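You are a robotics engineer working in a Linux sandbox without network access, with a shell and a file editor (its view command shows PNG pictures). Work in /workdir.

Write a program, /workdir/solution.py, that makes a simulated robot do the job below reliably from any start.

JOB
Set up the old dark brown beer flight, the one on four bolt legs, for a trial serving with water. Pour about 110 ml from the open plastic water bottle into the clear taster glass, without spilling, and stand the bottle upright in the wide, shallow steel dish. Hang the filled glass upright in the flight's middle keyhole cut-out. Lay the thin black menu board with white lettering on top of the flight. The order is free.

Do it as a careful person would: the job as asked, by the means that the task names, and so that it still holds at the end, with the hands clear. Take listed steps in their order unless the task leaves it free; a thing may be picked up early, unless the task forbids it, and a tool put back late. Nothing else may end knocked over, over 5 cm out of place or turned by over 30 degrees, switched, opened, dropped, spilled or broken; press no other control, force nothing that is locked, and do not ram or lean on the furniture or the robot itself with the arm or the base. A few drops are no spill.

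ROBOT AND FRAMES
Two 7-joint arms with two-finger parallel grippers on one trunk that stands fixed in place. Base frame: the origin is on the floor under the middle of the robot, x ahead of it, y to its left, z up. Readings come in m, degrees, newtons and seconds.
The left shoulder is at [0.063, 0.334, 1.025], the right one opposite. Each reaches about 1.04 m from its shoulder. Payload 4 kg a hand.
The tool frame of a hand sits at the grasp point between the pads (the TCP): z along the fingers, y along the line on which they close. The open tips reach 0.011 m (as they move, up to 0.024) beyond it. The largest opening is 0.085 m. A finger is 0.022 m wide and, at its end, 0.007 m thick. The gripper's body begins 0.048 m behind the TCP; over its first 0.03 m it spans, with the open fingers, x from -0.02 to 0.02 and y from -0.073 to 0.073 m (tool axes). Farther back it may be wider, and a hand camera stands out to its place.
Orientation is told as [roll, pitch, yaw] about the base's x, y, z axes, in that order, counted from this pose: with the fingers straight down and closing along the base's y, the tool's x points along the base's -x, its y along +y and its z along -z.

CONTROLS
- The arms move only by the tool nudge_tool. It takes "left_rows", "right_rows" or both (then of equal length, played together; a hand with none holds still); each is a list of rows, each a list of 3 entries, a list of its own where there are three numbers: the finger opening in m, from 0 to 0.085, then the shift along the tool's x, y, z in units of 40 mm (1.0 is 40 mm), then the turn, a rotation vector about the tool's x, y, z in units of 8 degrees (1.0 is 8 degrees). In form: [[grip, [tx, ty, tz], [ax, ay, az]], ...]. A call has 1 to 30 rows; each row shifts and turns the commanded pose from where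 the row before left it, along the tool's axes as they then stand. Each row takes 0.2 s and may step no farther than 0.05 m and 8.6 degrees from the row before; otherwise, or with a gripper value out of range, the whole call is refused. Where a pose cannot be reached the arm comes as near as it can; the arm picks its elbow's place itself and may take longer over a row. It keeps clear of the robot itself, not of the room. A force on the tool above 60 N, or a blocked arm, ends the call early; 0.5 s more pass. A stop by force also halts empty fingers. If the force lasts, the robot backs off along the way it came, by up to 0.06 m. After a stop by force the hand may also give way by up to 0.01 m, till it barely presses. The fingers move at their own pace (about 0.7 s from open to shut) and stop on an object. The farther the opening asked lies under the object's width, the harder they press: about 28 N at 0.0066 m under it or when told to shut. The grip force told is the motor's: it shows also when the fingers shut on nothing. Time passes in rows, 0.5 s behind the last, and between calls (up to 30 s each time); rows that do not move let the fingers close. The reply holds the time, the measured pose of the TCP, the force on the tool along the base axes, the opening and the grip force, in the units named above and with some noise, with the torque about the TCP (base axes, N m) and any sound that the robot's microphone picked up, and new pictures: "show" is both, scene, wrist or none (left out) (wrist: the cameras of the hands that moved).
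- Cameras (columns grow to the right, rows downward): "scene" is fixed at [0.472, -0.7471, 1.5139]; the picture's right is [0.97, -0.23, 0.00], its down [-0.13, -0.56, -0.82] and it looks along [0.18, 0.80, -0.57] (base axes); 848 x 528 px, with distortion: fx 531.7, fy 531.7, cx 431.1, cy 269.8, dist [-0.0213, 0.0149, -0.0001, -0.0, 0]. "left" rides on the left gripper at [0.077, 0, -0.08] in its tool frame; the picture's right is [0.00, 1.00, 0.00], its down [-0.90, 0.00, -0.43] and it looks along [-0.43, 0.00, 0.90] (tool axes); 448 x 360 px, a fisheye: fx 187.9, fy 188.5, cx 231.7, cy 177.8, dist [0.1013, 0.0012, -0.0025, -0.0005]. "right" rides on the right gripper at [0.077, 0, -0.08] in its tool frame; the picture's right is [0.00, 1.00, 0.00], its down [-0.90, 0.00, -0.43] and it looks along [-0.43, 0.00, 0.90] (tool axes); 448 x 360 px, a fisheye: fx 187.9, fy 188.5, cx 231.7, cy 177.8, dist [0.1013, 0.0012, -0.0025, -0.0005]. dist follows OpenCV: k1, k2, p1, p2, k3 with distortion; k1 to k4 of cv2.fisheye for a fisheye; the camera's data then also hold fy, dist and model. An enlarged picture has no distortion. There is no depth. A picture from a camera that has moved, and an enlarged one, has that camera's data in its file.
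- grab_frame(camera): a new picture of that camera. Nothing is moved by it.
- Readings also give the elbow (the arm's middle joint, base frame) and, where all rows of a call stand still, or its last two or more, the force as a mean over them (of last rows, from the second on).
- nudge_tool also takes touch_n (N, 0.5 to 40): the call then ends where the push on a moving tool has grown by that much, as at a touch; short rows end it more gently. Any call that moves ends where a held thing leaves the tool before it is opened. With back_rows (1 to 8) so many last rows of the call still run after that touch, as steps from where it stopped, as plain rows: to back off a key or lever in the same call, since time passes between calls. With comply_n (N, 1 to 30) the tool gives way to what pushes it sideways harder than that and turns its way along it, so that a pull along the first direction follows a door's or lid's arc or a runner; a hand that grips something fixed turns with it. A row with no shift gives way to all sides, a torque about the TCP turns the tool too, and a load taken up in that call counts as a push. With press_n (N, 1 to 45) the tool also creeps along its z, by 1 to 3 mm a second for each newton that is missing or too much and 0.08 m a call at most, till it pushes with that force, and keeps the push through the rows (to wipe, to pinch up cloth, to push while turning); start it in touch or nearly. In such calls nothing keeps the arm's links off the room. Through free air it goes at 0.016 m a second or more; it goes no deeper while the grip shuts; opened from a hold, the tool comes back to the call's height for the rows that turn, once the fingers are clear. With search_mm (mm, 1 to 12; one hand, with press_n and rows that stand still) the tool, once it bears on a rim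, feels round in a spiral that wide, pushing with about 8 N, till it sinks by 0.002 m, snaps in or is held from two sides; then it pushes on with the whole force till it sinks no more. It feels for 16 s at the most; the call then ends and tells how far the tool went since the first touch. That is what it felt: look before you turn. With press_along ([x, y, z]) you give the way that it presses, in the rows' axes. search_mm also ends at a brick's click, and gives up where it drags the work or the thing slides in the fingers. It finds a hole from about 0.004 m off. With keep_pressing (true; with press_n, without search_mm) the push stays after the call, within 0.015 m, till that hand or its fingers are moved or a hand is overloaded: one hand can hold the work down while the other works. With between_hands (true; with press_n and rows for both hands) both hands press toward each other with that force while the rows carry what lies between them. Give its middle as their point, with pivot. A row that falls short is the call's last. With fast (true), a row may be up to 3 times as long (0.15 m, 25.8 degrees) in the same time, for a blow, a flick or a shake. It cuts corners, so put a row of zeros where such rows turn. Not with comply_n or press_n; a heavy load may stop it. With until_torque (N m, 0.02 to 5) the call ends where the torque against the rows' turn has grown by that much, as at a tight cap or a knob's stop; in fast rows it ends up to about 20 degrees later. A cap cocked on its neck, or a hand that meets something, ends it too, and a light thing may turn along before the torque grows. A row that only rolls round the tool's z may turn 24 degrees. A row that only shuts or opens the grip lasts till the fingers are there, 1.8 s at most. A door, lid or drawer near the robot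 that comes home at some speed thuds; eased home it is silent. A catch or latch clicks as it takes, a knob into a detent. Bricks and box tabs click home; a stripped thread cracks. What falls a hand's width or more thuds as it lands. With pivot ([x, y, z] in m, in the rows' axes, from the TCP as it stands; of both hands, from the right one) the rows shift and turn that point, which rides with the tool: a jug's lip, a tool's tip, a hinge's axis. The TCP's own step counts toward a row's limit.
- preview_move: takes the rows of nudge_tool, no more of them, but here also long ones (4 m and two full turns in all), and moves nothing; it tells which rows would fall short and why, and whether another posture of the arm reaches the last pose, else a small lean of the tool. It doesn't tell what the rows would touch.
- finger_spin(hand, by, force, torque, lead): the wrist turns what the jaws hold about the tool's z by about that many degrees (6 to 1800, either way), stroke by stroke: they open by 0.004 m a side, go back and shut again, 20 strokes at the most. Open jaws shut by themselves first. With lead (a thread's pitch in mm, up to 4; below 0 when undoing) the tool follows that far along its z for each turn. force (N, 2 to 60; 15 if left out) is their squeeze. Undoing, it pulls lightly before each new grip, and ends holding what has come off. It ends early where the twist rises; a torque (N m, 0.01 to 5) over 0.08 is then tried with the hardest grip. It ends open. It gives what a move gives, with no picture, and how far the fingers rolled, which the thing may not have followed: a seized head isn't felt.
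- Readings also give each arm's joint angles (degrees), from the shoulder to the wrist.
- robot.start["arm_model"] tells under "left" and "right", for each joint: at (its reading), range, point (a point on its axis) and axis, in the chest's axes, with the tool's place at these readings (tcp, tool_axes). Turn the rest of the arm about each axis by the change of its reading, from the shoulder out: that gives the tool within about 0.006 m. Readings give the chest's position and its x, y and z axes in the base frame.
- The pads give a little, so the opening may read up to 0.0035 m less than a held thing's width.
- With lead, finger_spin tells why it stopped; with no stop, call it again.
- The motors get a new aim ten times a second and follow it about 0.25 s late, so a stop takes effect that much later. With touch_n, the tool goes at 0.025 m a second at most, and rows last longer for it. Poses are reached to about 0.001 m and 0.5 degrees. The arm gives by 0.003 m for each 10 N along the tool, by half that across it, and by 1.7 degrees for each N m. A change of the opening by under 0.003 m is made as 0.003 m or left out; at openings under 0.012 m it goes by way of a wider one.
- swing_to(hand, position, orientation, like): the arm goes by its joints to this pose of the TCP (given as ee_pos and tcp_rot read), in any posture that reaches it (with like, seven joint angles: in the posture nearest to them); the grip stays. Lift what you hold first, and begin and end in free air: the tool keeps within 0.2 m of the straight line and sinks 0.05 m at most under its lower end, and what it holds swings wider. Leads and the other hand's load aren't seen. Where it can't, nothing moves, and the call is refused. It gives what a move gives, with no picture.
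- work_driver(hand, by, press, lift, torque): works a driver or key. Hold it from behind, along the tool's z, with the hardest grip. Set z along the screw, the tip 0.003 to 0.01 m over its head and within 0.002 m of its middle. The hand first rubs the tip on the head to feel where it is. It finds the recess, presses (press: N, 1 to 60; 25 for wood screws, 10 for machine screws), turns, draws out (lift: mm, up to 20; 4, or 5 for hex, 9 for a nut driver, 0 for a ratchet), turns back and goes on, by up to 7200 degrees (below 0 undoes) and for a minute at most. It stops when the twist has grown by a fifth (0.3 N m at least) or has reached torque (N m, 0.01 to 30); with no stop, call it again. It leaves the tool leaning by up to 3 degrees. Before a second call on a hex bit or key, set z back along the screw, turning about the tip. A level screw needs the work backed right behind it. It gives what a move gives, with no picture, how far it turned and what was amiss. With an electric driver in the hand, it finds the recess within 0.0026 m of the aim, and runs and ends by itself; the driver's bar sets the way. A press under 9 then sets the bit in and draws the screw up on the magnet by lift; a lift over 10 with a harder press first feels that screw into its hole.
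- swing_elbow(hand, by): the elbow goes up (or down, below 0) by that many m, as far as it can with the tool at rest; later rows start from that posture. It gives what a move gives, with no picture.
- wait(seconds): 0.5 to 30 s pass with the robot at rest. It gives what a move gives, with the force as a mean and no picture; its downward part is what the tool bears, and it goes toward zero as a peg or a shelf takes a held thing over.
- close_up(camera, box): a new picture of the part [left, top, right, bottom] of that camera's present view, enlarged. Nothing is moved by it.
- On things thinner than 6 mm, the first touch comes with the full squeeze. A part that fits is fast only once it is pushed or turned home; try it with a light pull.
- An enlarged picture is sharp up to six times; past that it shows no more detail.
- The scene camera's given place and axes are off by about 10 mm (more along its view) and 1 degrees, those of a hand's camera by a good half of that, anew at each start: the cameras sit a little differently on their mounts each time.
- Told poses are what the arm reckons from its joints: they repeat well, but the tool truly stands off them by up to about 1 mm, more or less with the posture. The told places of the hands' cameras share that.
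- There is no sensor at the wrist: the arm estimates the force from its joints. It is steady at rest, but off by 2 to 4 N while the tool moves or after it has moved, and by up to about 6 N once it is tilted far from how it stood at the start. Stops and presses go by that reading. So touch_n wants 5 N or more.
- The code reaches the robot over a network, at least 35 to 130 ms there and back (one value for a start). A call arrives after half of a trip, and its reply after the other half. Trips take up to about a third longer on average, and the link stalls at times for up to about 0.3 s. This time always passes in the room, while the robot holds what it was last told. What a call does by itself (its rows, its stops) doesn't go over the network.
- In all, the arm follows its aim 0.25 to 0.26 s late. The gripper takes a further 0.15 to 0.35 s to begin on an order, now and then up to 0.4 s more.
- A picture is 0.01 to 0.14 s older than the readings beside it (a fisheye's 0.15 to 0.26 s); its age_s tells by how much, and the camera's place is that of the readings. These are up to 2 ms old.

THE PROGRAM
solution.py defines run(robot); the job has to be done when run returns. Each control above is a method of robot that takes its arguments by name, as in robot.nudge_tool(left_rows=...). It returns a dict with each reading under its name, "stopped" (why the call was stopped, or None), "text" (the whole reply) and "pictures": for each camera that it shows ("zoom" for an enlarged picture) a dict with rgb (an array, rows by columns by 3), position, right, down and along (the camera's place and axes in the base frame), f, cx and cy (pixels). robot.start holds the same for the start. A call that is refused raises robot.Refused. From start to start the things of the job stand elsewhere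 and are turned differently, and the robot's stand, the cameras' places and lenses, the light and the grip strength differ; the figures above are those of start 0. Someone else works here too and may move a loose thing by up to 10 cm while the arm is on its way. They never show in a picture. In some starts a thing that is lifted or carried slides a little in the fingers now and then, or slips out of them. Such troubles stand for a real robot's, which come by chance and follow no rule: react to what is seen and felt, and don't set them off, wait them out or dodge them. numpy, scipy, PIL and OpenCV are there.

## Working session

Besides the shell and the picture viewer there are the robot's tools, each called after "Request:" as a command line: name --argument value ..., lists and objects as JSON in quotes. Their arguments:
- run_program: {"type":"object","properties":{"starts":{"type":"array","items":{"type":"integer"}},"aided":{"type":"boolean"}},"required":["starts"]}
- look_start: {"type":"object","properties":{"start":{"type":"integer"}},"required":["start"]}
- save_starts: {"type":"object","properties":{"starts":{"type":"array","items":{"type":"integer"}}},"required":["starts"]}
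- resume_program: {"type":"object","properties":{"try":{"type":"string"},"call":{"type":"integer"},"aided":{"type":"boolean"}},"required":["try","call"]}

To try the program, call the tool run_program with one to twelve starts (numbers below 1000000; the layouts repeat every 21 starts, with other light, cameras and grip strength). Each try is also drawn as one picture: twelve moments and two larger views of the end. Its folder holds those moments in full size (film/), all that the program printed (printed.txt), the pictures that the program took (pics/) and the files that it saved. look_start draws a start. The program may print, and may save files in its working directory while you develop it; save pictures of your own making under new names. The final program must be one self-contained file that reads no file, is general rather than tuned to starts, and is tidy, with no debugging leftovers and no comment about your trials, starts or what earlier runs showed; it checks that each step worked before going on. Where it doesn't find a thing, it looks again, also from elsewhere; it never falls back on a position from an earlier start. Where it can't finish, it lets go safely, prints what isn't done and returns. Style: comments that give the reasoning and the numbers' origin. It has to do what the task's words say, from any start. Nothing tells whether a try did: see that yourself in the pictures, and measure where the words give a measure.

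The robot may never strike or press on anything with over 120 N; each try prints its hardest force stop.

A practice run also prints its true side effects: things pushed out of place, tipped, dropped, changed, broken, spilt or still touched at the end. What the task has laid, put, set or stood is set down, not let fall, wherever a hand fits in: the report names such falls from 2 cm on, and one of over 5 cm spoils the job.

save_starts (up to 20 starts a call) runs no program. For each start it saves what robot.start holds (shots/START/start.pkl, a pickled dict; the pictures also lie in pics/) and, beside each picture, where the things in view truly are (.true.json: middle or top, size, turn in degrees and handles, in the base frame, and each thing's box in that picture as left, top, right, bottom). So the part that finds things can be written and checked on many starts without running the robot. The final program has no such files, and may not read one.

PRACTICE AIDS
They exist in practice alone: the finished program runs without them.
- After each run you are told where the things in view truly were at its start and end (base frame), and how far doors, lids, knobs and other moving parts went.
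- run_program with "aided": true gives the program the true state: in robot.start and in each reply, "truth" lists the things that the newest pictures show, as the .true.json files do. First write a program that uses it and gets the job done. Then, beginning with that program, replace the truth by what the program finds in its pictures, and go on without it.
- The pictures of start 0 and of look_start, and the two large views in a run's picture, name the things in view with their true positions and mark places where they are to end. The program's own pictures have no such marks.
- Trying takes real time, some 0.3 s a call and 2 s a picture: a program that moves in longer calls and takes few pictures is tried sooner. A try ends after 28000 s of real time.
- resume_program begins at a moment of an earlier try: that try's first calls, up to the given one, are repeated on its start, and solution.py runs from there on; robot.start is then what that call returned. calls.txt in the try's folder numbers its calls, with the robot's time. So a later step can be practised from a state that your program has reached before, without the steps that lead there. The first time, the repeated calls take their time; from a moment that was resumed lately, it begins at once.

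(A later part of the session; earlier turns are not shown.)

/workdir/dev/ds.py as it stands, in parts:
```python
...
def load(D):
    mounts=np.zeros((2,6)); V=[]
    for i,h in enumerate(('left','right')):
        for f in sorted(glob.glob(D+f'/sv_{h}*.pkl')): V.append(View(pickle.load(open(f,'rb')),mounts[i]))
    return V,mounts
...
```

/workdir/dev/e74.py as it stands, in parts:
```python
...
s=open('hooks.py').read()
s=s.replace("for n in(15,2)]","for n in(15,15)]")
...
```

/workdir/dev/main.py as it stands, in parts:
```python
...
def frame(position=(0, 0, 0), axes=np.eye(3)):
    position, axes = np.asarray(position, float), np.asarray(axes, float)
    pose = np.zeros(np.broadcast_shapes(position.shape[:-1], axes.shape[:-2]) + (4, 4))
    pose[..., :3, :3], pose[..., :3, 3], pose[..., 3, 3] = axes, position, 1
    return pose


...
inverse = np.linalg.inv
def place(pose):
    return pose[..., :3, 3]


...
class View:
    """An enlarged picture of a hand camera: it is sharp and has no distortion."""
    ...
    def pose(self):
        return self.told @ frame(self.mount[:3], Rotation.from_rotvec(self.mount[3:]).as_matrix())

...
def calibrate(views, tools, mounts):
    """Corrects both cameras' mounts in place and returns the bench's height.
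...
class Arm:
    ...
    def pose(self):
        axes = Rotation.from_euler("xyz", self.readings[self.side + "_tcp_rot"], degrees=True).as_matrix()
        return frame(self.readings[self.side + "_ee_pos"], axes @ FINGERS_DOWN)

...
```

Request:
run_program --starts '[122,123,124,125,126,127,128,129,130,131]'

```text
start 122: the program ran to its end; ended at 351 s after 242 calls; force stops 0; side effects: none; picture: runs/035_start122/film.png
truly, at the start (base frame, m): water bottle middle [0.716, -0.13, 0.966], turned -4.0 degrees; taster glass middle [0.416, -0.051, 0.913], turned 132.0 degrees; steel parts dish middle [0.448, -0.22, 0.881], turned 48.0 degrees; old beer flight second keyhole top [0.702, 0.1, 0.906], turned -90.0 degrees; menu board middle [0.5, 0.18, 0.881], turned -90.0 degrees; old beer flight middle [0.733, 0.1, 0.959], turned -90.0 degrees; cherry offcut middle [0.5, 0.18, 0.87], turned -90.0 degrees; small-headed carriage bolt middle [0.675, -0.033, 0.917], turned -90.0 degrees; grimy carriage bolt middle [0.677, 0.234, 0.917], turned -90.0 degrees; lid middle [0.45, -0.43, 0.866], turned -90.0 degrees
truly, at the end (base frame, m): water bottle middle [0.446, -0.215, 0.98], turned -49.0 degrees; taster glass middle [0.701, 0.1, 0.962], turned 173.0 degrees; steel parts dish middle [0.448, -0.22, 0.881], turned 48.0 degrees; old beer flight second keyhole top [0.702, 0.1, 0.906], turned -90.0 degrees; menu board middle [0.767, 0.1, 0.97], turned -89.0 degrees; old beer flight middle [0.733, 0.1, 0.959], turned -90.0 degrees; cherry offcut middle [0.5, 0.18, 0.87], turned -90.0 degrees; lid middle [0.45, -0.43, 0.866], turned -90.0 degrees; small-headed carriage bolt middle [0.675, -0.033, 0.917], turned -90.0 degrees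; grimy carriage bolt middle [0.677, 0.234, 0.917], turned -90.0 degrees
truly, parts that move: work light button slides from 0 (shut) to 2 (open) mm: -0 at the start, -0 to -0 on the way, -0 at the end; first toolbox latch turns from 0 (shut) to 80 (open) degrees: -0 at the start, -0 to -0 on the way, -0 at the end; second toolbox latch turns from 0 (shut) to 80 (open) degrees: -0 at the start, -0 to -0 on the way, -0 at the end; toolbox lid turns from 0 (shut) to 100 (open) degrees: -0 at the start, -0 to -0 on the way, -0 at the end; toolbox handle turns from 0 (shut) to 90 (open) degrees: -0 at the start, -0 to -0 on the way, -0 at the end; top tool drawer slides from 0 (shut) to 360 (open) mm: 0 at the start, 0 to 0 on the way, 0 at the end; middle tool drawer slides from 0 (shut) to 360 (open) mm: 0 at the start, 0 to 0 on the way, 0 at the end; top supply drawer slides from 0 (shut) to 360 (open) mm: 0 at the start, 0 to 0 on the way, 0 at the end
Done, with 110 ml in the glass.

start 123: the program ran to its end; ended at 326 s after 233 calls; force stops 0; side effects: none; picture: runs/035_start123/film.png
truly, at the start (base frame, m): water bottle middle [0.684, -0.118, 0.966], turned 91.0 degrees; taster glass middle [0.454, 0.128, 0.913], turned -177.0 degrees; steel parts dish middle [0.521, -0.243, 0.881], turned -158.0 degrees; old beer flight second keyhole top [0.752, 0.15, 0.906], turned -90.0 degrees; menu board middle [0.55, 0.23, 0.881], turned -90.0 degrees; old beer flight middle [0.783, 0.15, 0.959], turned -90.0 degrees; lid middle [0.5, -0.38, 0.866], turned -90.0 degrees; cherry offcut middle [0.55, 0.23, 0.87], turned -90.0 degrees
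truly, at the end (base frame, m): water bottle middle [0.514, -0.244, 0.98], turned 79.0 degrees; taster glass middle [0.752, 0.15, 0.962], turned -147.0 degrees; steel parts dish middle [0.521, -0.243, 0.881], turned -158.0 degrees; old beer flight second keyhole top [0.752, 0.149, 0.906], turned -90.0 degrees; menu board middle [0.821, 0.151, 0.97], turned -90.0 degrees; old beer flight middle [0.783, 0.15, 0.959], turned -90.0 degrees; lid middle [0.5, -0.38, 0.866], turned -90.0 degrees; cherry offcut middle [0.55, 0.23, 0.87], turned -90.0 degrees; oak flight board middle [0.78, -0.35, 0.975], turned -90.0 degrees; small-headed carriage bolt middle [0.726, 0.017, 0.917], turned -90.0 degrees; grimy carriage bolt middle [0.727, 0.284, 0.917], turned -90.0 degrees; assembly cradle middle [0.78, -0.35, 0.912], turned -90.0 degrees
truly, parts that move: first toolbox latch turns from 0 (shut) to 80 (open) degrees: -0 at the start, -0 to -0 on the way, -0 at the end; second toolbox latch turns from 0 (shut) to 80 (open) degrees: -0 at the start, -0 to -0 on the way, -0 at the end; toolbox handle turns from 0 (shut) to 90 (open) degrees: -0 at the start, -0 to -0 on the way, -0 at the end; top tool drawer slides from 0 (shut) to 360 (open) mm: 0 at the start, 0 to 0 on the way, 0 at the end; middle tool drawer slides from 0 (shut) to 360 (open) mm: 0 at the start, 0 to 0 on the way, 0 at the end; toolbox lid turns from 0 (shut) to 100 (open) degrees: -0 at the start, -0 to -0 on the way, -0 at the end; top supply drawer slides from 0 (shut) to 360 (open) mm: 0 at the start, 0 to 0 on the way, 0 at the end
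Done, with 109 ml in the glass.

start 124: the program ran to its end; ended at 341 s after 220 calls; force stops 0; side effects: none; picture: runs/035_start124/film.png
truly, at the start (base frame, m): water bottle middle [0.78, -0.166, 0.966], turned 69.0 degrees; taster glass middle [0.456, 0.037, 0.913], turned -129.0 degrees; steel parts dish middle [0.551, -0.253, 0.881], turned 21.0 degrees; old beer flight second keyhole top [0.752, 0.1, 0.906], turned -90.0 degrees; menu board middle [0.55, 0.18, 0.881], turned -90.0 degrees; old beer flight middle [0.783, 0.1, 0.959], turned -90.0 degrees; cherry offcut middle [0.55, 0.18, 0.87], turned -90.0 degrees; lid middle [0.5, -0.43, 0.866], turned -90.0 degrees
truly, at the end (base frame, m): water bottle middle [0.55, -0.252, 0.98], turned 70.0 degrees; taster glass middle [0.752, 0.1, 0.962], turned -96.0 degrees; steel parts dish middle [0.551, -0.253, 0.881], turned 21.0 degrees; old beer flight second keyhole top [0.752, 0.1, 0.906], turned -90.0 degrees; menu board middle [0.819, 0.102, 0.97], turned -90.0 degrees; old beer flight middle [0.783, 0.1, 0.959], turned -90.0 degrees; lid middle [0.5, -0.43, 0.866], turned -90.0 degrees; small-headed carriage bolt middle [0.725, -0.033, 0.917], turned -90.0 degrees; cherry offcut middle [0.55, 0.18, 0.87], turned -90.0 degrees; oak flight board middle [0.78, -0.4, 0.975], turned -90.0 degrees; assembly cradle middle [0.78, -0.4, 0.912], turned -90.0 degrees; grimy carriage bolt middle [0.727, 0.234, 0.917], turned -90.0 degrees
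truly, parts that move: first toolbox latch turns from 0 (shut) to 80 (open) degrees: -0 at the start, -0 to -0 on the way, -0 at the end; second toolbox latch turns from 0 (shut) to 80 (open) degrees: -0 at the start, -0 to -0 on the way, -0 at the end; toolbox handle turns from 0 (shut) to 90 (open) degrees: -0 at the start, -0 to -0 on the way, -0 at the end; top tool drawer slides from 0 (shut) to 360 (open) mm: 0 at the start, 0 to 0 on the way, 0 at the end; middle tool drawer slides from 0 (shut) to 360 (open) mm: 0 at the start, 0 to 0 on the way, 0 at the end; toolbox lid turns from 0 (shut) to 100 (open) degrees: -0 at the start, -0 to -0 on the way, -0 at the end; top supply drawer slides from 0 (shut) to 360 (open) mm: 0 at the start, 0 to 0 on the way, 0 at the end
Done, with 107 ml in the glass.

start 125: the program ran to its end; ended at 319 s after 238 calls; force stops 0; side effects: none; picture: runs/035_start125/film.png
truly, at the start (base frame, m): water bottle middle [0.772, -0.143, 0.966], turned -166.0 degrees; taster glass middle [0.632, -0.044, 0.913], turned -133.0 degrees; steel parts dish middle [0.467, -0.157, 0.881], turned -37.0 degrees; old beer flight second keyhole top [0.752, 0.1, 0.906], turned -90.0 degrees; menu board middle [0.55, 0.18, 0.881], turned -90.0 degrees; old beer flight middle [0.783, 0.1, 0.959], turned -90.0 degrees; cherry offcut middle [0.55, 0.18, 0.87], turned -90.0 degrees; lid middle [0.5, -0.43, 0.866], turned -90.0 degrees; work light button middle [0.66, 0.418, 1.153], slid to -0.0 (shut 0.0, open 0.002)
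truly, at the end (base frame, m): water bottle middle [0.466, -0.156, 0.98], turned -90.0 degrees; taster glass middle [0.752, 0.099, 0.963], turned -111.0 degrees; steel parts dish middle [0.467, -0.157, 0.881], turned -37.0 degrees; old beer flight second keyhole top [0.752, 0.099, 0.906], turned -90.0 degrees; menu board middle [0.82, 0.103, 0.97], turned -89.0 degrees; old beer flight middle [0.783, 0.1, 0.959], turned -90.0 degrees; work light button middle [0.66, 0.418, 1.153], slid to -0.0 (shut 0.0, open 0.002); lid middle [0.5, -0.43, 0.866], turned -90.0 degrees; cherry offcut middle [0.55, 0.18, 0.87], turned -90.0 degrees; small-headed carriage bolt middle [0.725, -0.033, 0.917], turned -90.0 degrees; oak flight board middle [0.78, -0.4, 0.975], turned -90.0 degrees; grimy carriage bolt middle [0.727, 0.234, 0.917], turned -90.0 degrees
truly, parts that move: work light button slides from 0 (shut) to 2 (open) mm: -0 at the start, -0 to -0 on the way, -0 at the end; first toolbox latch turns from 0 (shut) to 80 (open) degrees: -0 at the start, -0 to -0 on the way, -0 at the end; second toolbox latch turns from 0 (shut) to 80 (open) degrees: -0 at the start, -0 to -0 on the way, -0 at the end; toolbox handle turns from 0 (shut) to 90 (open) degrees: -0 at the start, -0 to -0 on the way, -0 at the end; top tool drawer slides from 0 (shut) to 360 (open) mm: 0 at the start, 0 to 0 on the way, 0 at the end; middle tool drawer slides from 0 (shut) to 360 (open) mm: 0 at the start, 0 to 0 on the way, 0 at the end; toolbox lid turns from 0 (shut) to 100 (open) degrees: -0 at the start, -0 to -0 on the way, -0 at the end
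Done, with 117 ml in the glass.

start 126: the program ran to its end; ended at 352 s after 233 calls; force stops 0; side effects: none; picture: runs/035_start126/film.png
truly, at the start (base frame, m): water bottle middle [0.812, -0.17, 0.966], turned -21.0 degrees; taster glass middle [0.644, 0.044, 0.913], turned 162.0 degrees; steel parts dish middle [0.53, -0.278, 0.881], turned -9.0 degrees; old beer flight second keyhole top [0.752, 0.1, 0.906], turned -90.0 degrees; menu board middle [0.55, 0.18, 0.881], turned -90.0 degrees; old beer flight middle [0.783, 0.1, 0.959], turned -90.0 degrees; cherry offcut middle [0.55, 0.18, 0.87], turned -90.0 degrees; lid middle [0.5, -0.43, 0.866], turned -90.0 degrees
truly, at the end (base frame, m): water bottle middle [0.528, -0.28, 0.98], turned -23.0 degrees; taster glass middle [0.751, 0.1, 0.962], turned 161.0 degrees; steel parts dish middle [0.53, -0.278, 0.881], turned -9.0 degrees; old beer flight second keyhole top [0.752, 0.1, 0.906], turned -90.0 degrees; menu board middle [0.82, 0.101, 0.97], turned -90.0 degrees; old beer flight middle [0.783, 0.1, 0.959], turned -90.0 degrees; lid middle [0.5, -0.43, 0.866], turned -90.0 degrees; cherry offcut middle [0.55, 0.18, 0.87], turned -90.0 degrees; oak flight board middle [0.78, -0.4, 0.975], turned -90.0 degrees; small-headed carriage bolt middle [0.725, -0.033, 0.917], turned -90.0 degrees; assembly cradle middle [0.78, -0.4, 0.912], turned -90.0 degrees; grimy carriage bolt middle [0.727, 0.234, 0.917], turned -90.0 degrees
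truly, parts that move: first toolbox latch turns from 0 (shut) to 80 (open) degrees: -0 at the start, -0 to -0 on the way, -0 at the end; second toolbox latch turns from 0 (shut) to 80 (open) degrees: -0 at the start, -0 to -0 on the way, -0 at the end; toolbox handle turns from 0 (shut) to 90 (open) degrees: -0 at the start, -0 to -0 on the way, -0 at the end; top tool drawer slides from 0 (shut) to 360 (open) mm: 0 at the start, 0 to 0 on the way, 0 at the end; middle tool drawer slides from 0 (shut) to 360 (open) mm: 0 at the start, 0 to 0 on the way, 0 at the end; toolbox lid turns from 0 (shut) to 100 (open) degrees: -0 at the start, -0 to -0 on the way, -0 at the end; top supply drawer slides from 0 (shut) to 360 (open) mm: 0 at the start, 0 to 0 on the way, 0 at the end
Done, with 110 ml in the glass.

start 127: the program ran to its end; ended at 885 s after 490 calls; force stops 0; side effects: none; picture: runs/035_start127/film.png
truly, at the start (base frame, m): water bottle middle [0.832, -0.077, 0.966], turned -2.0 degrees; taster glass middle [0.492, 0.097, 0.913], turned -136.0 degrees; steel parts dish middle [0.552, -0.25, 0.881], turned -5.0 degrees; old beer flight second keyhole top [0.802, 0.15, 0.906], turned -90.0 degrees; menu board middle [0.6, 0.23, 0.881], turned -90.0 degrees; old beer flight middle [0.833, 0.15, 0.959], turned -90.0 degrees; cherry offcut middle [0.6, 0.23, 0.87], turned -90.0 degrees
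truly, at the end (base frame, m): water bottle middle [0.553, -0.249, 0.98], turned 51.0 degrees; taster glass middle [0.801, 0.15, 0.96], turned -127.0 degrees; steel parts dish middle [0.552, -0.25, 0.881], turned -5.0 degrees; old beer flight second keyhole top [0.802, 0.149, 0.906], turned -90.0 degrees; menu board middle [0.628, 0.224, 0.872], turned -91.0 degrees; old beer flight middle [0.833, 0.15, 0.959], turned -90.0 degrees; cherry offcut middle [0.59, 0.227, 0.87], turned -91.0 degrees; lid middle [0.55, -0.38, 0.866], turned -90.0 degrees; work light button middle [0.71, 0.468, 1.153], slid to -0.0 (shut 0.0, open 0.002)
truly, parts that move: work light button slides from 0 (shut) to 2 (open) mm: -0 at the start, -0 to -0 on the way, -0 at the end; first toolbox latch turns from 0 (shut) to 80 (open) degrees: -0 at the start, -0 to -0 on the way, -0 at the end; second toolbox latch turns from 0 (shut) to 80 (open) degrees: -0 at the start, -0 to -0 on the way, -0 at the end; top tool drawer slides from 0 (shut) to 360 (open) mm: 0 at the start, 0 to 0 on the way, 0 at the end; middle tool drawer slides from 0 (shut) to 360 (open) mm: 0 at the start, 0 to 0 on the way, 0 at the end; toolbox lid turns from 0 (shut) to 100 (open) degrees: -0 at the start, -0 to -0 on the way, -0 at the end; toolbox handle turns from 0 (shut) to 90 (open) degrees: -0 at the start, -0 to -0 on the way, -0 at the end; top supply drawer slides from 0 (shut) to 360 (open) mm: 0 at the start, 0 to 0 on the way, 0 at the end
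left hand): the held thing left the tool; the commanded pose is now the measured one.
Trouble while trying to lay the menu board on the flight: the menu board is no longer where it was.
Trouble while trying to lay the menu board on the flight: the menu board is no longer where it was.
Trouble while trying to lay the menu board on the flight: the menu board is no longer where it was.
Trouble while trying to lay the menu board on the flight: the menu board is no longer where it was.
Trouble while trying to lay the menu board on the flight: the menu board is no longer where it was.
Trouble while trying to lay the menu board on the flight: the fingers did not close on the menu board.
Trouble while trying to lay the menu board on the flight: the fingers did not close on the menu board.
Trouble while trying to lay the menu board on the flight: there is no clear way to take the menu board.
Trouble while trying to lay the menu board on the flight: there is no clear way to take the menu board.
Trouble while trying to lay the menu board on the flight: there is no clear way to take the menu board.
Trouble while trying to lay the menu board on the flight: there is no clear way to take the menu board.
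Trouble while trying to lay the menu board on the flight: there is no clear way to take the menu board.
Trouble while trying to lay the menu board on the flight: there is no clear way to take the menu board.
Trouble while trying to lay the menu board on the flight: there is no clear way to take the menu board.
Trouble while trying to lay the menu board on the flight: there is no clear way to take the menu board.
Trouble while trying to lay the menu board on the flight: there is no clear way to take the menu board.
Trouble while trying to lay the menu board on the flight: there is no clear way to take the menu board.
Trouble while trying to lay the menu board on the flight: there is no clear way to take the menu board.
Trouble while trying to lay the menu board on the flight: there is no clear way to take the menu board.
Trouble while trying to lay the menu board on the flight: there is no clear way to take the menu board.
Trouble while trying to lay the menu board on the flight: there is no clear way to take the menu board.
Trouble while trying to lay the menu board on the flight: there is no clear way to take the menu board.
Trouble while trying to lay the menu board on the flight: there is no clear way to take the menu board.
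Not done: lay the menu board on the flight.

start 128: the program ran to its end; ended at 381 s after 251 calls; force stops 0; side effects: none; picture: runs/035_start128/film.png
truly, at the start (base frame, m): water bottle middle [0.813, -0.141, 0.966], turned 91.0 degrees; taster glass middle [0.485, 0.066, 0.913], turned -23.0 degrees; steel parts dish middle [0.518, -0.195, 0.881], turned -113.0 degrees; old beer flight second keyhole top [0.802, 0.1, 0.906], turned -90.0 degrees; menu board middle [0.6, 0.18, 0.881], turned -90.0 degrees; old beer flight middle [0.833, 0.1, 0.959], turned -90.0 degrees; cherry offcut middle [0.6, 0.18, 0.87], turned -90.0 degrees
truly, at the end (base frame, m): water bottle middle [0.524, -0.199, 0.98], turned 151.0 degrees; taster glass middle [0.802, 0.1, 0.963], turned -14.0 degrees; steel parts dish middle [0.518, -0.195, 0.881], turned -113.0 degrees; old beer flight second keyhole top [0.801, 0.1, 0.906], turned -90.0 degrees; menu board middle [0.869, 0.101, 0.97], turned -90.0 degrees; old beer flight middle [0.833, 0.1, 0.959], turned -90.0 degrees; work light button middle [0.71, 0.418, 1.153], slid to -0.0 (shut 0.0, open 0.002); lid middle [0.55, -0.43, 0.866], turned -90.0 degrees; oak flight board middle [0.83, -0.4, 0.975], turned -90.0 degrees; cherry offcut middle [0.6, 0.18, 0.87], turned -90.0 degrees; small-headed carriage bolt middle [0.775, -0.033, 0.917], turned -90.0 degrees
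truly, parts that move: work light button slides from 0 (shut) to 2 (open) mm: -0 at the start, -0 to -0 on the way, -0 at the end; first toolbox latch turns from 0 (shut) to 80 (open) degrees: -0 at the start, -0 to -0 on the way, -0 at the end; second toolbox latch turns from 0 (shut) to 80 (open) degrees: -0 at the start, -0 to -0 on the way, -0 at the end; top tool drawer slides from 0 (shut) to 360 (open) mm: 0 at the start, 0 to 0 on the way, 0 at the end; middle tool drawer slides from 0 (shut) to 360 (open) mm: 0 at the start, 0 to 0 on the way, 0 at the end; toolbox handle turns from 0 (shut) to 90 (open) degrees: -0 at the start, -0 to -0 on the way, -0 at the end; toolbox lid turns from 0 (shut) to 100 (open) degrees: -0 at the start, -0 to -0 on the way, -0 at the end; top supply drawer slides from 0 (shut) to 360 (open) mm: 0 at the start, 0 to 0 on the way, 0 at the end
Trouble while trying to hang the glass: the glass is no longer where it was.
Done, with 109 ml in the glass.

start 129: the program ran to its end; ended at 343 s after 244 calls; force stops 0; side effects: none; picture: runs/035_start129/film.png
truly, at the start (base frame, m): water bottle middle [0.693, -0.116, 0.966], turned 135.0 degrees; taster glass middle [0.562, -0.024, 0.913], turned 34.0 degrees; steel parts dish middle [0.466, -0.237, 0.881], turned 27.0 degrees; old beer flight second keyhole top [0.752, 0.1, 0.906], turned -90.0 degrees; menu board middle [0.55, 0.18, 0.881], turned -90.0 degrees; old beer flight middle [0.783, 0.1, 0.959], turned -90.0 degrees; cherry offcut middle [0.55, 0.18, 0.87], turned -90.0 degrees; work light button middle [0.66, 0.418, 1.153], slid to -0.0 (shut 0.0, open 0.002); lid middle [0.5, -0.43, 0.866], turned -90.0 degrees
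truly, at the end (base frame, m): water bottle middle [0.467, -0.236, 0.98], turned 162.0 degrees; taster glass middle [0.751, 0.1, 0.962], turned 44.0 degrees; steel parts dish middle [0.466, -0.237, 0.881], turned 27.0 degrees; old beer flight second keyhole top [0.751, 0.1, 0.906], turned -90.0 degrees; menu board middle [0.819, 0.103, 0.97], turned -90.0 degrees; old beer flight middle [0.783, 0.1, 0.959], turned -90.0 degrees; work light button middle [0.66, 0.418, 1.153], slid to -0.0 (shut 0.0, open 0.002); lid middle [0.5, -0.43, 0.866], turned -90.0 degrees; cherry offcut middle [0.55, 0.18, 0.87], turned -90.0 degrees; oak flight board middle [0.78, -0.4, 0.975], turned -90.0 degrees; grimy carriage bolt middle [0.727, 0.235, 0.917], turned -90.0 degrees; assembly cradle middle [0.78, -0.4, 0.912], turned -90.0 degrees
truly, parts that move: work light button slides from 0 (shut) to 2 (open) mm: -0 at the start, -0 to -0 on the way, -0 at the end; first toolbox latch turns from 0 (shut) to 80 (open) degrees: -0 at the start, -0 to -0 on the way, -0 at the end; second toolbox latch turns from 0 (shut) to 80 (open) degrees: -0 at the start, -0 to -0 on the way, -0 at the end; toolbox handle turns from 0 (shut) to 90 (open) degrees: -0 at the start, -0 to -0 on the way, -0 at the end; top tool drawer slides from 0 (shut) to 360 (open) mm: 0 at the start, 0 to 0 on the way, 0 at the end; middle tool drawer slides from 0 (shut) to 360 (open) mm: 0 at the start, 0 to 0 on the way, 0 at the end; toolbox lid turns from 0 (shut) to 100 (open) degrees: -0 at the start, -0 to -0 on the way, -0 at the end; top supply drawer slides from 0 (shut) to 360 (open) mm: 0 at the start, 0 to 0 on the way, 0 at the end
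Done, with 113 ml in the glass.

start 130: the program ran to its end; ended at 357 s after 249 calls; force stops 0; side effects: none; picture: runs/035_start130/film.png
truly, at the start (base frame, m): water bottle middle [0.721, -0.126, 0.966], turned 81.0 degrees; taster glass middle [0.419, -0.111, 0.913], turned 69.0 degrees; steel parts dish middle [0.458, -0.283, 0.881], turned -51.0 degrees; old beer flight second keyhole top [0.702, 0.1, 0.906], turned -90.0 degrees; menu board middle [0.5, 0.18, 0.881], turned -90.0 degrees; old beer flight middle [0.733, 0.1, 0.959], turned -90.0 degrees; cherry offcut middle [0.5, 0.18, 0.87], turned -90.0 degrees; lid middle [0.45, -0.43, 0.866], turned -90.0 degrees; grimy carriage bolt middle [0.677, 0.234, 0.917], turned -90.0 degrees; small-headed carriage bolt middle [0.675, -0.033, 0.917], turned -90.0 degrees
truly, at the end (base frame, m): water bottle middle [0.453, -0.278, 0.98], turned 31.0 degrees; taster glass middle [0.701, 0.1, 0.961], turned 100.0 degrees; steel parts dish middle [0.458, -0.283, 0.881], turned -51.0 degrees; old beer flight second keyhole top [0.702, 0.1, 0.906], turned -90.0 degrees; menu board middle [0.766, 0.102, 0.97], turned -90.0 degrees; old beer flight middle [0.733, 0.1, 0.959], turned -90.0 degrees; lid middle [0.45, -0.43, 0.866], turned -90.0 degrees; cherry offcut middle [0.5, 0.18, 0.87], turned -90.0 degrees; grimy carriage bolt middle [0.677, 0.235, 0.917], turned -90.0 degrees; small-headed carriage bolt middle [0.675, -0.033, 0.917], turned -90.0 degrees; oak flight board middle [0.73, -0.4, 0.975], turned -90.0 degrees
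truly, parts that move: work light button slides from 0 (shut) to 2 (open) mm: -0 at the start, -0 to -0 on the way, -0 at the end; first toolbox latch turns from 0 (shut) to 80 (open) degrees: -0 at the start, -0 to -0 on the way, -0 at the end; second toolbox latch turns from 0 (shut) to 80 (open) degrees: -0 at the start, -0 to -0 on the way, -0 at the end; toolbox lid turns from 0 (shut) to 100 (open) degrees: -0 at the start, -0 to -0 on the way, -0 at the end; toolbox handle turns from 0 (shut) to 90 (open) degrees: -0 at the start, -0 to -0 on the way, -0 at the end; top tool drawer slides from 0 (shut) to 360 (open) mm: 0 at the start, 0 to 0 on the way, 0 at the end; middle tool drawer slides from 0 (shut) to 360 (open) mm: 0 at the start, 0 to 0 on the way, 0 at the end; top supply drawer slides from 0 (shut) to 360 (open) mm: 0 at the start, 0 to 0 on the way, 0 at the end
Trouble while trying to hang the glass: the glass is no longer where it was.
Done, with 110 ml in the glass.

start 131: the program ran to its end; ended at 403 s after 265 calls; force stops 0; side effects: none; picture: runs/035_start131/film.png
truly, at the start (base frame, m): water bottle middle [0.81, -0.154, 0.966], turned -122.0 degrees; taster glass middle [0.505, -0.049, 0.913], turned 2.0 degrees; steel parts dish middle [0.479, -0.265, 0.881], turned 108.0 degrees; old beer flight second keyhole top [0.752, 0.1, 0.906], turned -90.0 degrees; menu board middle [0.55, 0.18, 0.881], turned -90.0 degrees; old beer flight middle [0.783, 0.1, 0.959], turned -90.0 degrees; cherry offcut middle [0.55, 0.18, 0.87], turned -90.0 degrees; work light button middle [0.66, 0.418, 1.153], slid to -0.0 (shut 0.0, open 0.002)
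truly, at the end (base frame, m): water bottle middle [0.477, -0.264, 0.98], turned -50.0 degrees; taster glass middle [0.752, 0.1, 0.96], turned 27.0 degrees; steel parts dish middle [0.479, -0.265, 0.881], turned 108.0 degrees; old beer flight second keyhole top [0.753, 0.1, 0.906], turned -90.0 degrees; menu board middle [0.822, 0.1, 0.97], turned -90.0 degrees; old beer flight middle [0.784, 0.1, 0.959], turned -90.0 degrees; work light button middle [0.66, 0.418, 1.153], slid to -0.0 (shut 0.0, open 0.002); lid middle [0.5, -0.43, 0.866], turned -90.0 degrees; cherry offcut middle [0.55, 0.18, 0.87], turned -90.0 degrees; oak flight board middle [0.78, -0.4, 0.975], turned -90.0 degrees; grimy carriage bolt middle [0.729, 0.235, 0.917], turned -90.0 degrees; assembly cradle middle [0.78, -0.4, 0.912], turned -90.0 degrees
truly, parts that move: work light button slides from 0 (shut) to 2 (open) mm: -0 at the start, -0 to -0 on the way, -0 at the end; first toolbox latch turns from 0 (shut) to 80 (open) degrees: -0 at the start, -0 to -0 on the way, -0 at the end; second toolbox latch turns from 0 (shut) to 80 (open) degrees: -0 at the start, -0 to -0 on the way, -0 at the end; toolbox handle turns from 0 (shut) to 90 (open) degrees: -0 at the start, -0 to -0 on the way, -0 at the end; top tool drawer slides from 0 (shut) to 360 (open) mm: 0 at the start, 0 to 0 on the way, 0 at the end; middle tool drawer slides from 0 (shut) to 360 (open) mm: 0 at the start, 0 to 0 on the way, 0 at the end; toolbox lid turns from 0 (shut) to 100 (open) degrees: -0 at the start, -0 to -0 on the way, -0 at the end; top supply drawer slides from 0 (shut) to 360 (open) mm: 0 at the start, 0 to 0 on the way, 0 at the end
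Trouble while trying to hang the glass: the glass is no longer where it was.
Trouble while trying to pour the water: the bottle has slid by 0.010 m in the fingers.
Done, with 112 ml in the glass.
```

```bash
cd /workdir; cp solution.py dev/fallback_v4.py; head -9 runs/035_start127/printed.txt | cut -c1-200; ls runs/035_start127 runs/035_start127/pics | head -30; sed -n '28,75p' runs/035_start127/calls.txt | cut -c1-170
```

```text
Trouble while trying to lay the menu board on the flight: the left arm stopped: stopped in row 6 (left hand): the held thing left the tool; the commanded pose is now the measured one.
Trouble while trying to lay the menu board on the flight: the menu board is no longer where it was.
Trouble while trying to lay the menu board on the flight: the menu board is no longer where it was.
Trouble while trying to lay the menu board on the flight: the menu board is no longer where it was.
Trouble while trying to lay the menu board on the flight: the menu board is no longer where it was.
Trouble while trying to lay the menu board on the flight: the menu board is no longer where it was.
Trouble while trying to lay the menu board on the flight: the fingers did not close on the menu board.
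Trouble while trying to lay the menu board on the flight: the fingers did not close on the menu board.
Trouble while trying to lay the menu board on the flight: there is no clear way to take the menu board.
runs/035_start127:
calls.txt
film
film.png
pics
printed.txt
solution.py

runs/035_start127/pics:
000_left.json
000_left.png
000_right.json
000_right.png
000_scene.json
000_scene.png
003_zoom.json
003_zoom.png
004_zoom.json
004_zoom.png
010_zoom.json
010_zoom.png
012_zoom.json
012_zoom.png
017_zoom.json
017_zoom.png
019_zoom.json
019_zoom.png
024_zoom.json
024_zoom.png
026_zoom.json
28 47.5 s close_up
29 80.9 s swing_to
30 87.3 s swing_to
31 89.3 s nudge_tool
32 90.4 s wait
33 90.5 s close_up
34 91.8 s nudge_tool
35 92.9 s wait
36 93.0 s close_up
37 94.7 s nudge_tool
38 96.5 s nudge_tool
39 98.5 s nudge_tool
40 100.3 s nudge_tool
41 103.0 s nudge_tool
42 106.0 s swing_to
43 107.1 s wait
44 107.2 s close_up
45 107.3 s close_up
46 111.8 s swing_to
47 115.8 s swing_to
48 119.8 s swing_to
49 120.9 s wait
50 121.0 s close_up
51 121.0 s close_up
52 123.6 s swing_to
53 124.7 s wait
54 124.8 s close_up
55 124.9 s close_up
56 130.4 s swing_to
57 134.6 s swing_to
58 138.7 s swing_to
59 140.7 s nudge_tool
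60 141.8 s wait
61 141.8 s close_up
62 144.2 s nudge_tool
63 145.8 s swing_to
64 146.8 s wait
65 146.9 s close_up
66 147.0 s close_up
67 149.7 s swing_to
68 150.8 s wait
69 150.9 s close_up
70 151.0 s close_up
71 155.4 s swing_to
72 159.2 s swing_to
73 163.1 s swing_to
74 164.2 s wait
75 164.3 s close_up
```

View /workdir/runs/035_start127/film.png

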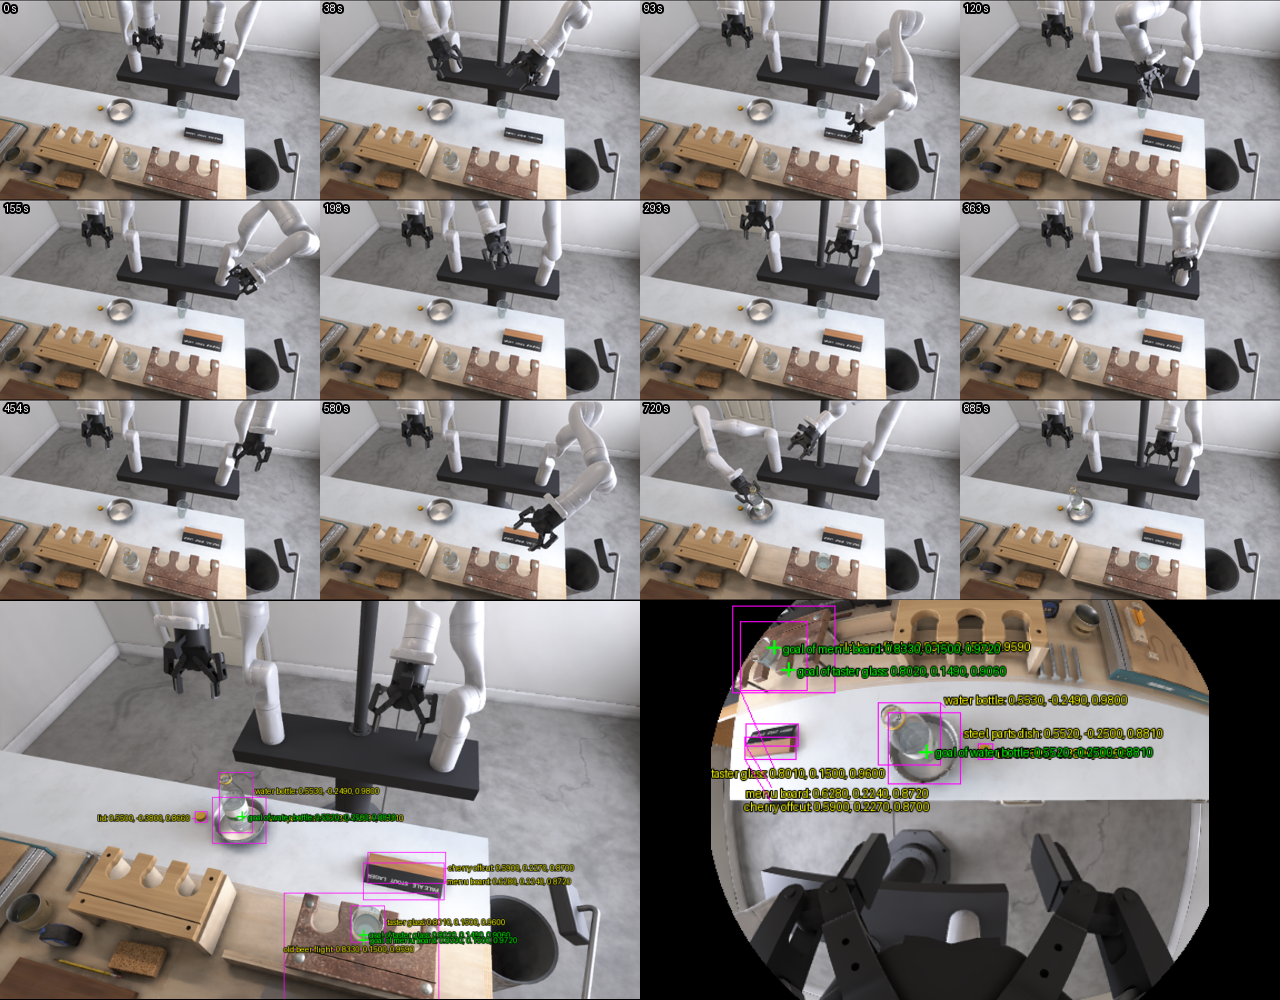

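```bash
cd /workdir/dev; cat ds.py; cat wrap.py; cat ov.py; cat ../runs/035_start127/pics/044_zoom.json; ls ../runs/035_start127/pics | grep zoom.png | tr '\n' ' '
```

```text
import sys,glob,pickle,json,importlib.util,numpy as np,cv2,time
src=''.join(open(f).read() for f in sorted(glob.glob('/workdir/src/p*.py')))
open('/workdir/dev/main.py','w').write(src)
from main import *
np.set_printoptions(precision=4,suppress=True,linewidth=170)
NAMES={'water bottle':'bottle','taster glass':'glass','steel parts dish':'dish','menu board':'menu board','old beer flight':'flight'}
def truth_of(n):
    T={}
    for f in glob.glob(f'/workdir/shots/{n}/pics/*.true.json'):
        for t in json.load(open(f))['things']:
            if t['name'] in NAMES: T[NAMES[t['name']]]=frame([*t['centre'][:2],0.88 if t['name']=='menu board' else 0.86])@turn(Z,t['yaw']+90 if t['name'] in('menu board','old beer flight') else 0)
    return T
def load(D):
    mounts=np.zeros((2,6)); V=[]
    for i,h in enumerate(('left','right')):
        for f in sorted(glob.glob(D+f'/sv_{h}*.pkl')): V.append(View(pickle.load(open(f,'rb')),mounts[i]))
    return V,mounts
def draw(view,items,s=2):
    im=cv2.resize(view.rgb[:,:,::-1],None,fx=s,fy=s,interpolation=cv2.INTER_CUBIC)
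    for th,pose in items:
        o=th.outline(place(inverse(pose)@view.pose)[None])[0]
        for q in view.project(apply(pose,o.mean(1))):
            if abs(q).max()<3000: cv2.circle(im,tuple(int(x) for x in np.round((q+.5)*s*16-8)),16,(0,0,255),-1,cv2.LINE_AA,4)
    return im
DS=sorted(glob.glob('/workdir/runs/008_start*'))

# development wrapper: logs notes, saves views, compares with the truth
import sys,pickle,traceback,time
import numpy as np, cv2
import main
from main import *
NAMES={'water bottle':'bottle','taster glass':'glass','steel parts dish':'dish','menu board':'menu board','old beer flight':'flight'}
def run(robot,hook=None):
    log=open('log.txt','w'); job=Job(robot); n=[0]; truth={}; calls=[0]
    np.set_printoptions(precision=4,suppress=True,linewidth=170)
    pickle.dump(robot.start,open('start.pkl','wb'))
    def note(text,**d):
        if d.get('views'):
            n[0]+=1; th=d['thing']
            pickle.dump(dict(text=text,thing=th.name,pose=d['pose'],tool=d.get('tool'),grip=d.get('grip'),truth=job.readings.get('truth'),at={k.name:v for k,v in job.at.items()},bench=job.bench,
               views=[dict(rgb=v.rgb,f=v.f,cx=v.centre[0],cy=v.centre[1],position=place(v.told),right=v.told[:3,0],down=v.told[:3,1],along=v.told[:3,2],mount=v.mount.copy()) for v in d['views']] if len(d['views'])<6 or th is FLIGHT else None),open('n%03d.pkl'%n[0],'wb'))
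            text='[%d] '%n[0]+text
            if d['pose'] is not None and not text.split('] ')[1].startswith('t '):
                text+=' pos %s'%place(d['pose']).round(4)
                for t in job.readings.get('truth') or []:
                    if NAMES.get(t['name'])==th.name:
                        text+=' err %s tilt %s'%(((apply(d['pose'],np.array([[0,0,t['size'][2]/2 if th is not FLIGHT else .099]]))[0]-t['centre'])*1000).round(1),t['tilt'])
        log.write('c%d %.1f %s\n'%(calls[0],job.readings['t'],text)); log.flush()
    main.note=note
    oc=Arm.call
    def call(self,control,**a):
        calls[0]+=1; r=oc(self,control,**a)
        if r.get('stopped'): note('STOPPED %s: %s'%(control,r['stopped']))
        if 'sound' in r.get('text','').lower() or 'heard' in r.get('text','').lower(): note('SOUND '+r['text'][-200:])
        return r
    Arm.call=call
    og=Job.check_grip
    def cg(self,arm,w=None):
        for t in job.readings.get('truth') or []:
            if NAMES.get(t['name'])==arm.thing.name and w is None: note('grip check width %.4f'%arm.width)
        return og(self,arm,w)
    Job.check_grip=cg
    import builtins
    def pr(*a): note(' '.join(map(str,a))); builtins.print(*a)
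    main.print=pr
    if hook: hook(job)
    else: job.run()
    note('end cpu %.0f'%time.process_time())
# overlay: ov.py run cols [t] numbers...   (t: draw the true pose too)
from ds import *
BY={t.name:t for t in THINGS}
def loadn(D,n):
    d=pickle.load(open(f'{D}/n{n:03d}.pkl','rb')); d['V']=[View(v,v['mount']) for v in d['views'] or []]; d['th']=BY.get(d['thing']); d['true']=None
    for t in d['truth'] or []:
        if NAMES.get(t['name'])==d['thing'] and t['tilt']<2:
            d['true']=frame([*t['centre'][:2],t['foot_top_z'][0]-(0.089 if d['th'] is FLIGHT else 0)])@turn(Z,t['yaw']+90)
    return d
if __name__=='__main__':
    D='../runs/'+sys.argv[1]; cols=int(sys.argv[2]); ims=[]; tr=sys.argv[3]=='t'
    for n in map(int,sys.argv[3+tr:]):
        d=loadn(D,n)
        for v in d['V']:
            p=d['true'] if tr and d['true'] is not None else d['pose']
            im=draw(v,[(d['th'],p)] if p is not None else [],s=2); s=min(1900//cols,896)/896; im=cv2.resize(im,None,fx=s,fy=s,interpolation=cv2.INTER_AREA)
            cv2.putText(im,str(n),(5,20),0,.7,(0,255,255),2); ims.append(im)
    while len(ims)%cols: ims.append(ims[0]*0)
    cv2.imwrite('../pics/a.png',np.vstack([np.hstack(ims[i:i+cols]) for i in range(0,len(ims),cols)]))
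{"position": [0.5988, 0.215, 1.0487], "right": [-1.0, -0.005, -0.0046], "down": [-0.005, 1.0, 0.0061], "along": [0.0046, 0.0061, -1.0], "f": 266.6, "cx": 223.2, "cy": 199.9, "age_s": 0.226}003_zoom.png 004_zoom.png 010_zoom.png 012_zoom.png 017_zoom.png 019_zoom.png 024_zoom.png 026_zoom.png 031_zoom.png 033_zoom.png 040_zoom.png 044_zoom.png 054_zoom.png 055_zoom.png 062_zoom.png 063_zoom.png 066_zoom.png 067_zoom.png 075_zoom.png 080_zoom.png 081_zoom.png 084_zoom.png 085_zoom.png 092_zoom.png 093_zoom.png 098_zoom.png 101_zoom.png 106_zoom.png 107_zoom.png 113_zoom.png 114_zoom.png 117_zoom.png 118_zoom.png 123_zoom.png 130_zoom.png 132_zoom.png 137_zoom.png 139_zoom.png 143_zoom.png 145_zoom.png 150_zoom.png 152_zoom.png 156_zoom.png 158_zoom.png 165_zoom.png 170_zoom.png 171_zoom.png 176_zoom.png 177_zoom.png 181_zoom.png 182_zoom.png 189_zoom.png 193_zoom.png 194_zoom.png 197_zoom.png 198_zoom.png 204_zoom.png 205_zoom.png 212_zoom.png 215_zoom.png 222_zoom.png 223_zoom.png 227_zoom.png 228_zoom.png 233_zoom.png 234_zoom.png 239_zoom.png 242_zoom.png 253_zoom.png 255_zoom.png 259_zoom.png 261_zoom.png 265_zoom.png 267_zoom.png 272_zoom.png 274_zoom.png 278_zoom.png 280_zoom.png 287_zoom.png 290_zoom.png 300_zoom.png 302_zoom.png 303_zoom.png 306_zoom.png 307_zoom.png 313_zoom.png 321_zoom.png 324_zoom.png 327_zoom.png 335_zoom.png 338_zoom.png 339_zoom.png 340_zoom.png 344_zoom.png 345_zoom.png 346_zoom.png 350_zoom.png 351_zoom.png 352_zoom.png 355_zoom.png 356_zoom.png 357_zoom.png 359_zoom.png 361_zoom.png 363_zoom.png 365_zoom.png 367_zoom.png 370_zoom.png 372_zoom.png 374_zoom.png 376_zoom.png 378_zoom.png 380_zoom.png 382_zoom.png 384_zoom.png 386_zoom.png 388_zoom.png 390_zoom.png 392_zoom.png 394_zoom.png 396_zoom.png 398_zoom.png 400_zoom.png 402_zoom.png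 404_zoom.png 406_zoom.png 408_zoom.png 410_zoom.png 412_zoom.png 414_zoom.png 416_zoom.png 418_zoom.png 420_zoom.png 422_zoom.png 424_zoom.png 426_zoom.png 428_zoom.png 430_zoom.png 433_zoom.png 445_zoom.png 447_zoom.png 448_zoom.png 451_zoom.png 452_zoom.png 459_zoom.png 469_zoom.png 471_zoom.png 475_zoom.png 477_zoom.png 482_zoom.png 484_zoom.png 488_zoom.png 490_zoom.png 494_zoom.png 496_zoom.png 505_zoom.png 507_zoom.png 511_zoom.png 513_zoom.png 517_zoom.png 519_zoom.png 523_zoom.png 525_zoom.png 529_zoom.png 531_zoom.png 
```

```bash
cd /workdir/dev; cat > b1.py <<'EOF'
from ds import *
import main
D='/workdir/runs/035_start127/pics/'
mounts=np.zeros((2,6))
def V(n,h=0):
    d=json.load(open(D+'%03d_zoom.json'%n)); d['rgb']=cv2.imread(D+'%03d_zoom.png'%n)[:,:,::-1].copy(); return View(d,mounts[h])
def setup():
    ids=[3,4,10,12,17,19,24,26,31,33]; views=[V(n,k%2) for k,n in enumerate(ids)]
    tools=[]
    for h,side in enumerate(('left','right')):
        # tool pose from the wide picture's told camera
        d=json.load(open(D+'000_%s.json'%side)); R=np.c_[d['right'],d['down'],d['along']]
        u,_,v=np.linalg.svd(R); cam=frame(d['position'],u@v)
        own=frame((.077,0,-.08),np.c_[(0,1,0),(-.9026,0,-.4305),(-.4305,0,.9026)])
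        tools.append(cam@inverse(own))
    return calibrate(views,tools,mounts),views
if __name__=='__main__':
    bench,views=setup(); print(bench,mounts)
    ims=[]
    for n in(54,62,66,75,80,84,92,98,101):
        v=V(n); im=v.rgb[:,:,::-1].copy(); cv2.putText(im,str(n),(5,20),0,.7,(0,255,255),2); ims.append(cv2.resize(im,(448,400))); print(n,place(v.pose),v.pose[:3,2])
    cv2.imwrite('../pics/a.png',np.vstack([np.hstack(ims[i:i+3]) for i in(0,3,6)]))
EOF
python3 b1.py
```

```text
0.8591789745508707 [[ 0.0012  0.0031  0.0009 -0.0123  0.0064  0.0077]
 [ 0.0056  0.0003 -0.0019 -0.0112 -0.0044 -0.0036]]
54 [0.5061 0.3891 1.2779] [ 0.1536 -0.2841 -0.9464]
62 [0.5621 0.163  1.2754] [ 0.0406  0.0513 -0.9979]
66 [0.3972 0.0583 1.2778] [ 0.2529  0.2004 -0.9465]
75 [0.5936 0.2781 1.111 ] [-0.0044  0.0234 -0.9997]
80 [0.5803 0.3061 1.2753] [ 0.0073 -0.0654 -0.9978]
84 [0.4477 0.4834 1.2728] [ 0.274  -0.4808 -0.833 ]
92 [0.449  0.1766 1.2752] [ 0.0639  0.0145 -0.9979]
98 [0.6329 0.2157 1.1086] [-0.1688  0.0267 -0.9853]
101 [0.6319 0.1838 1.0463] [-0.1653  0.0277 -0.9858]
```

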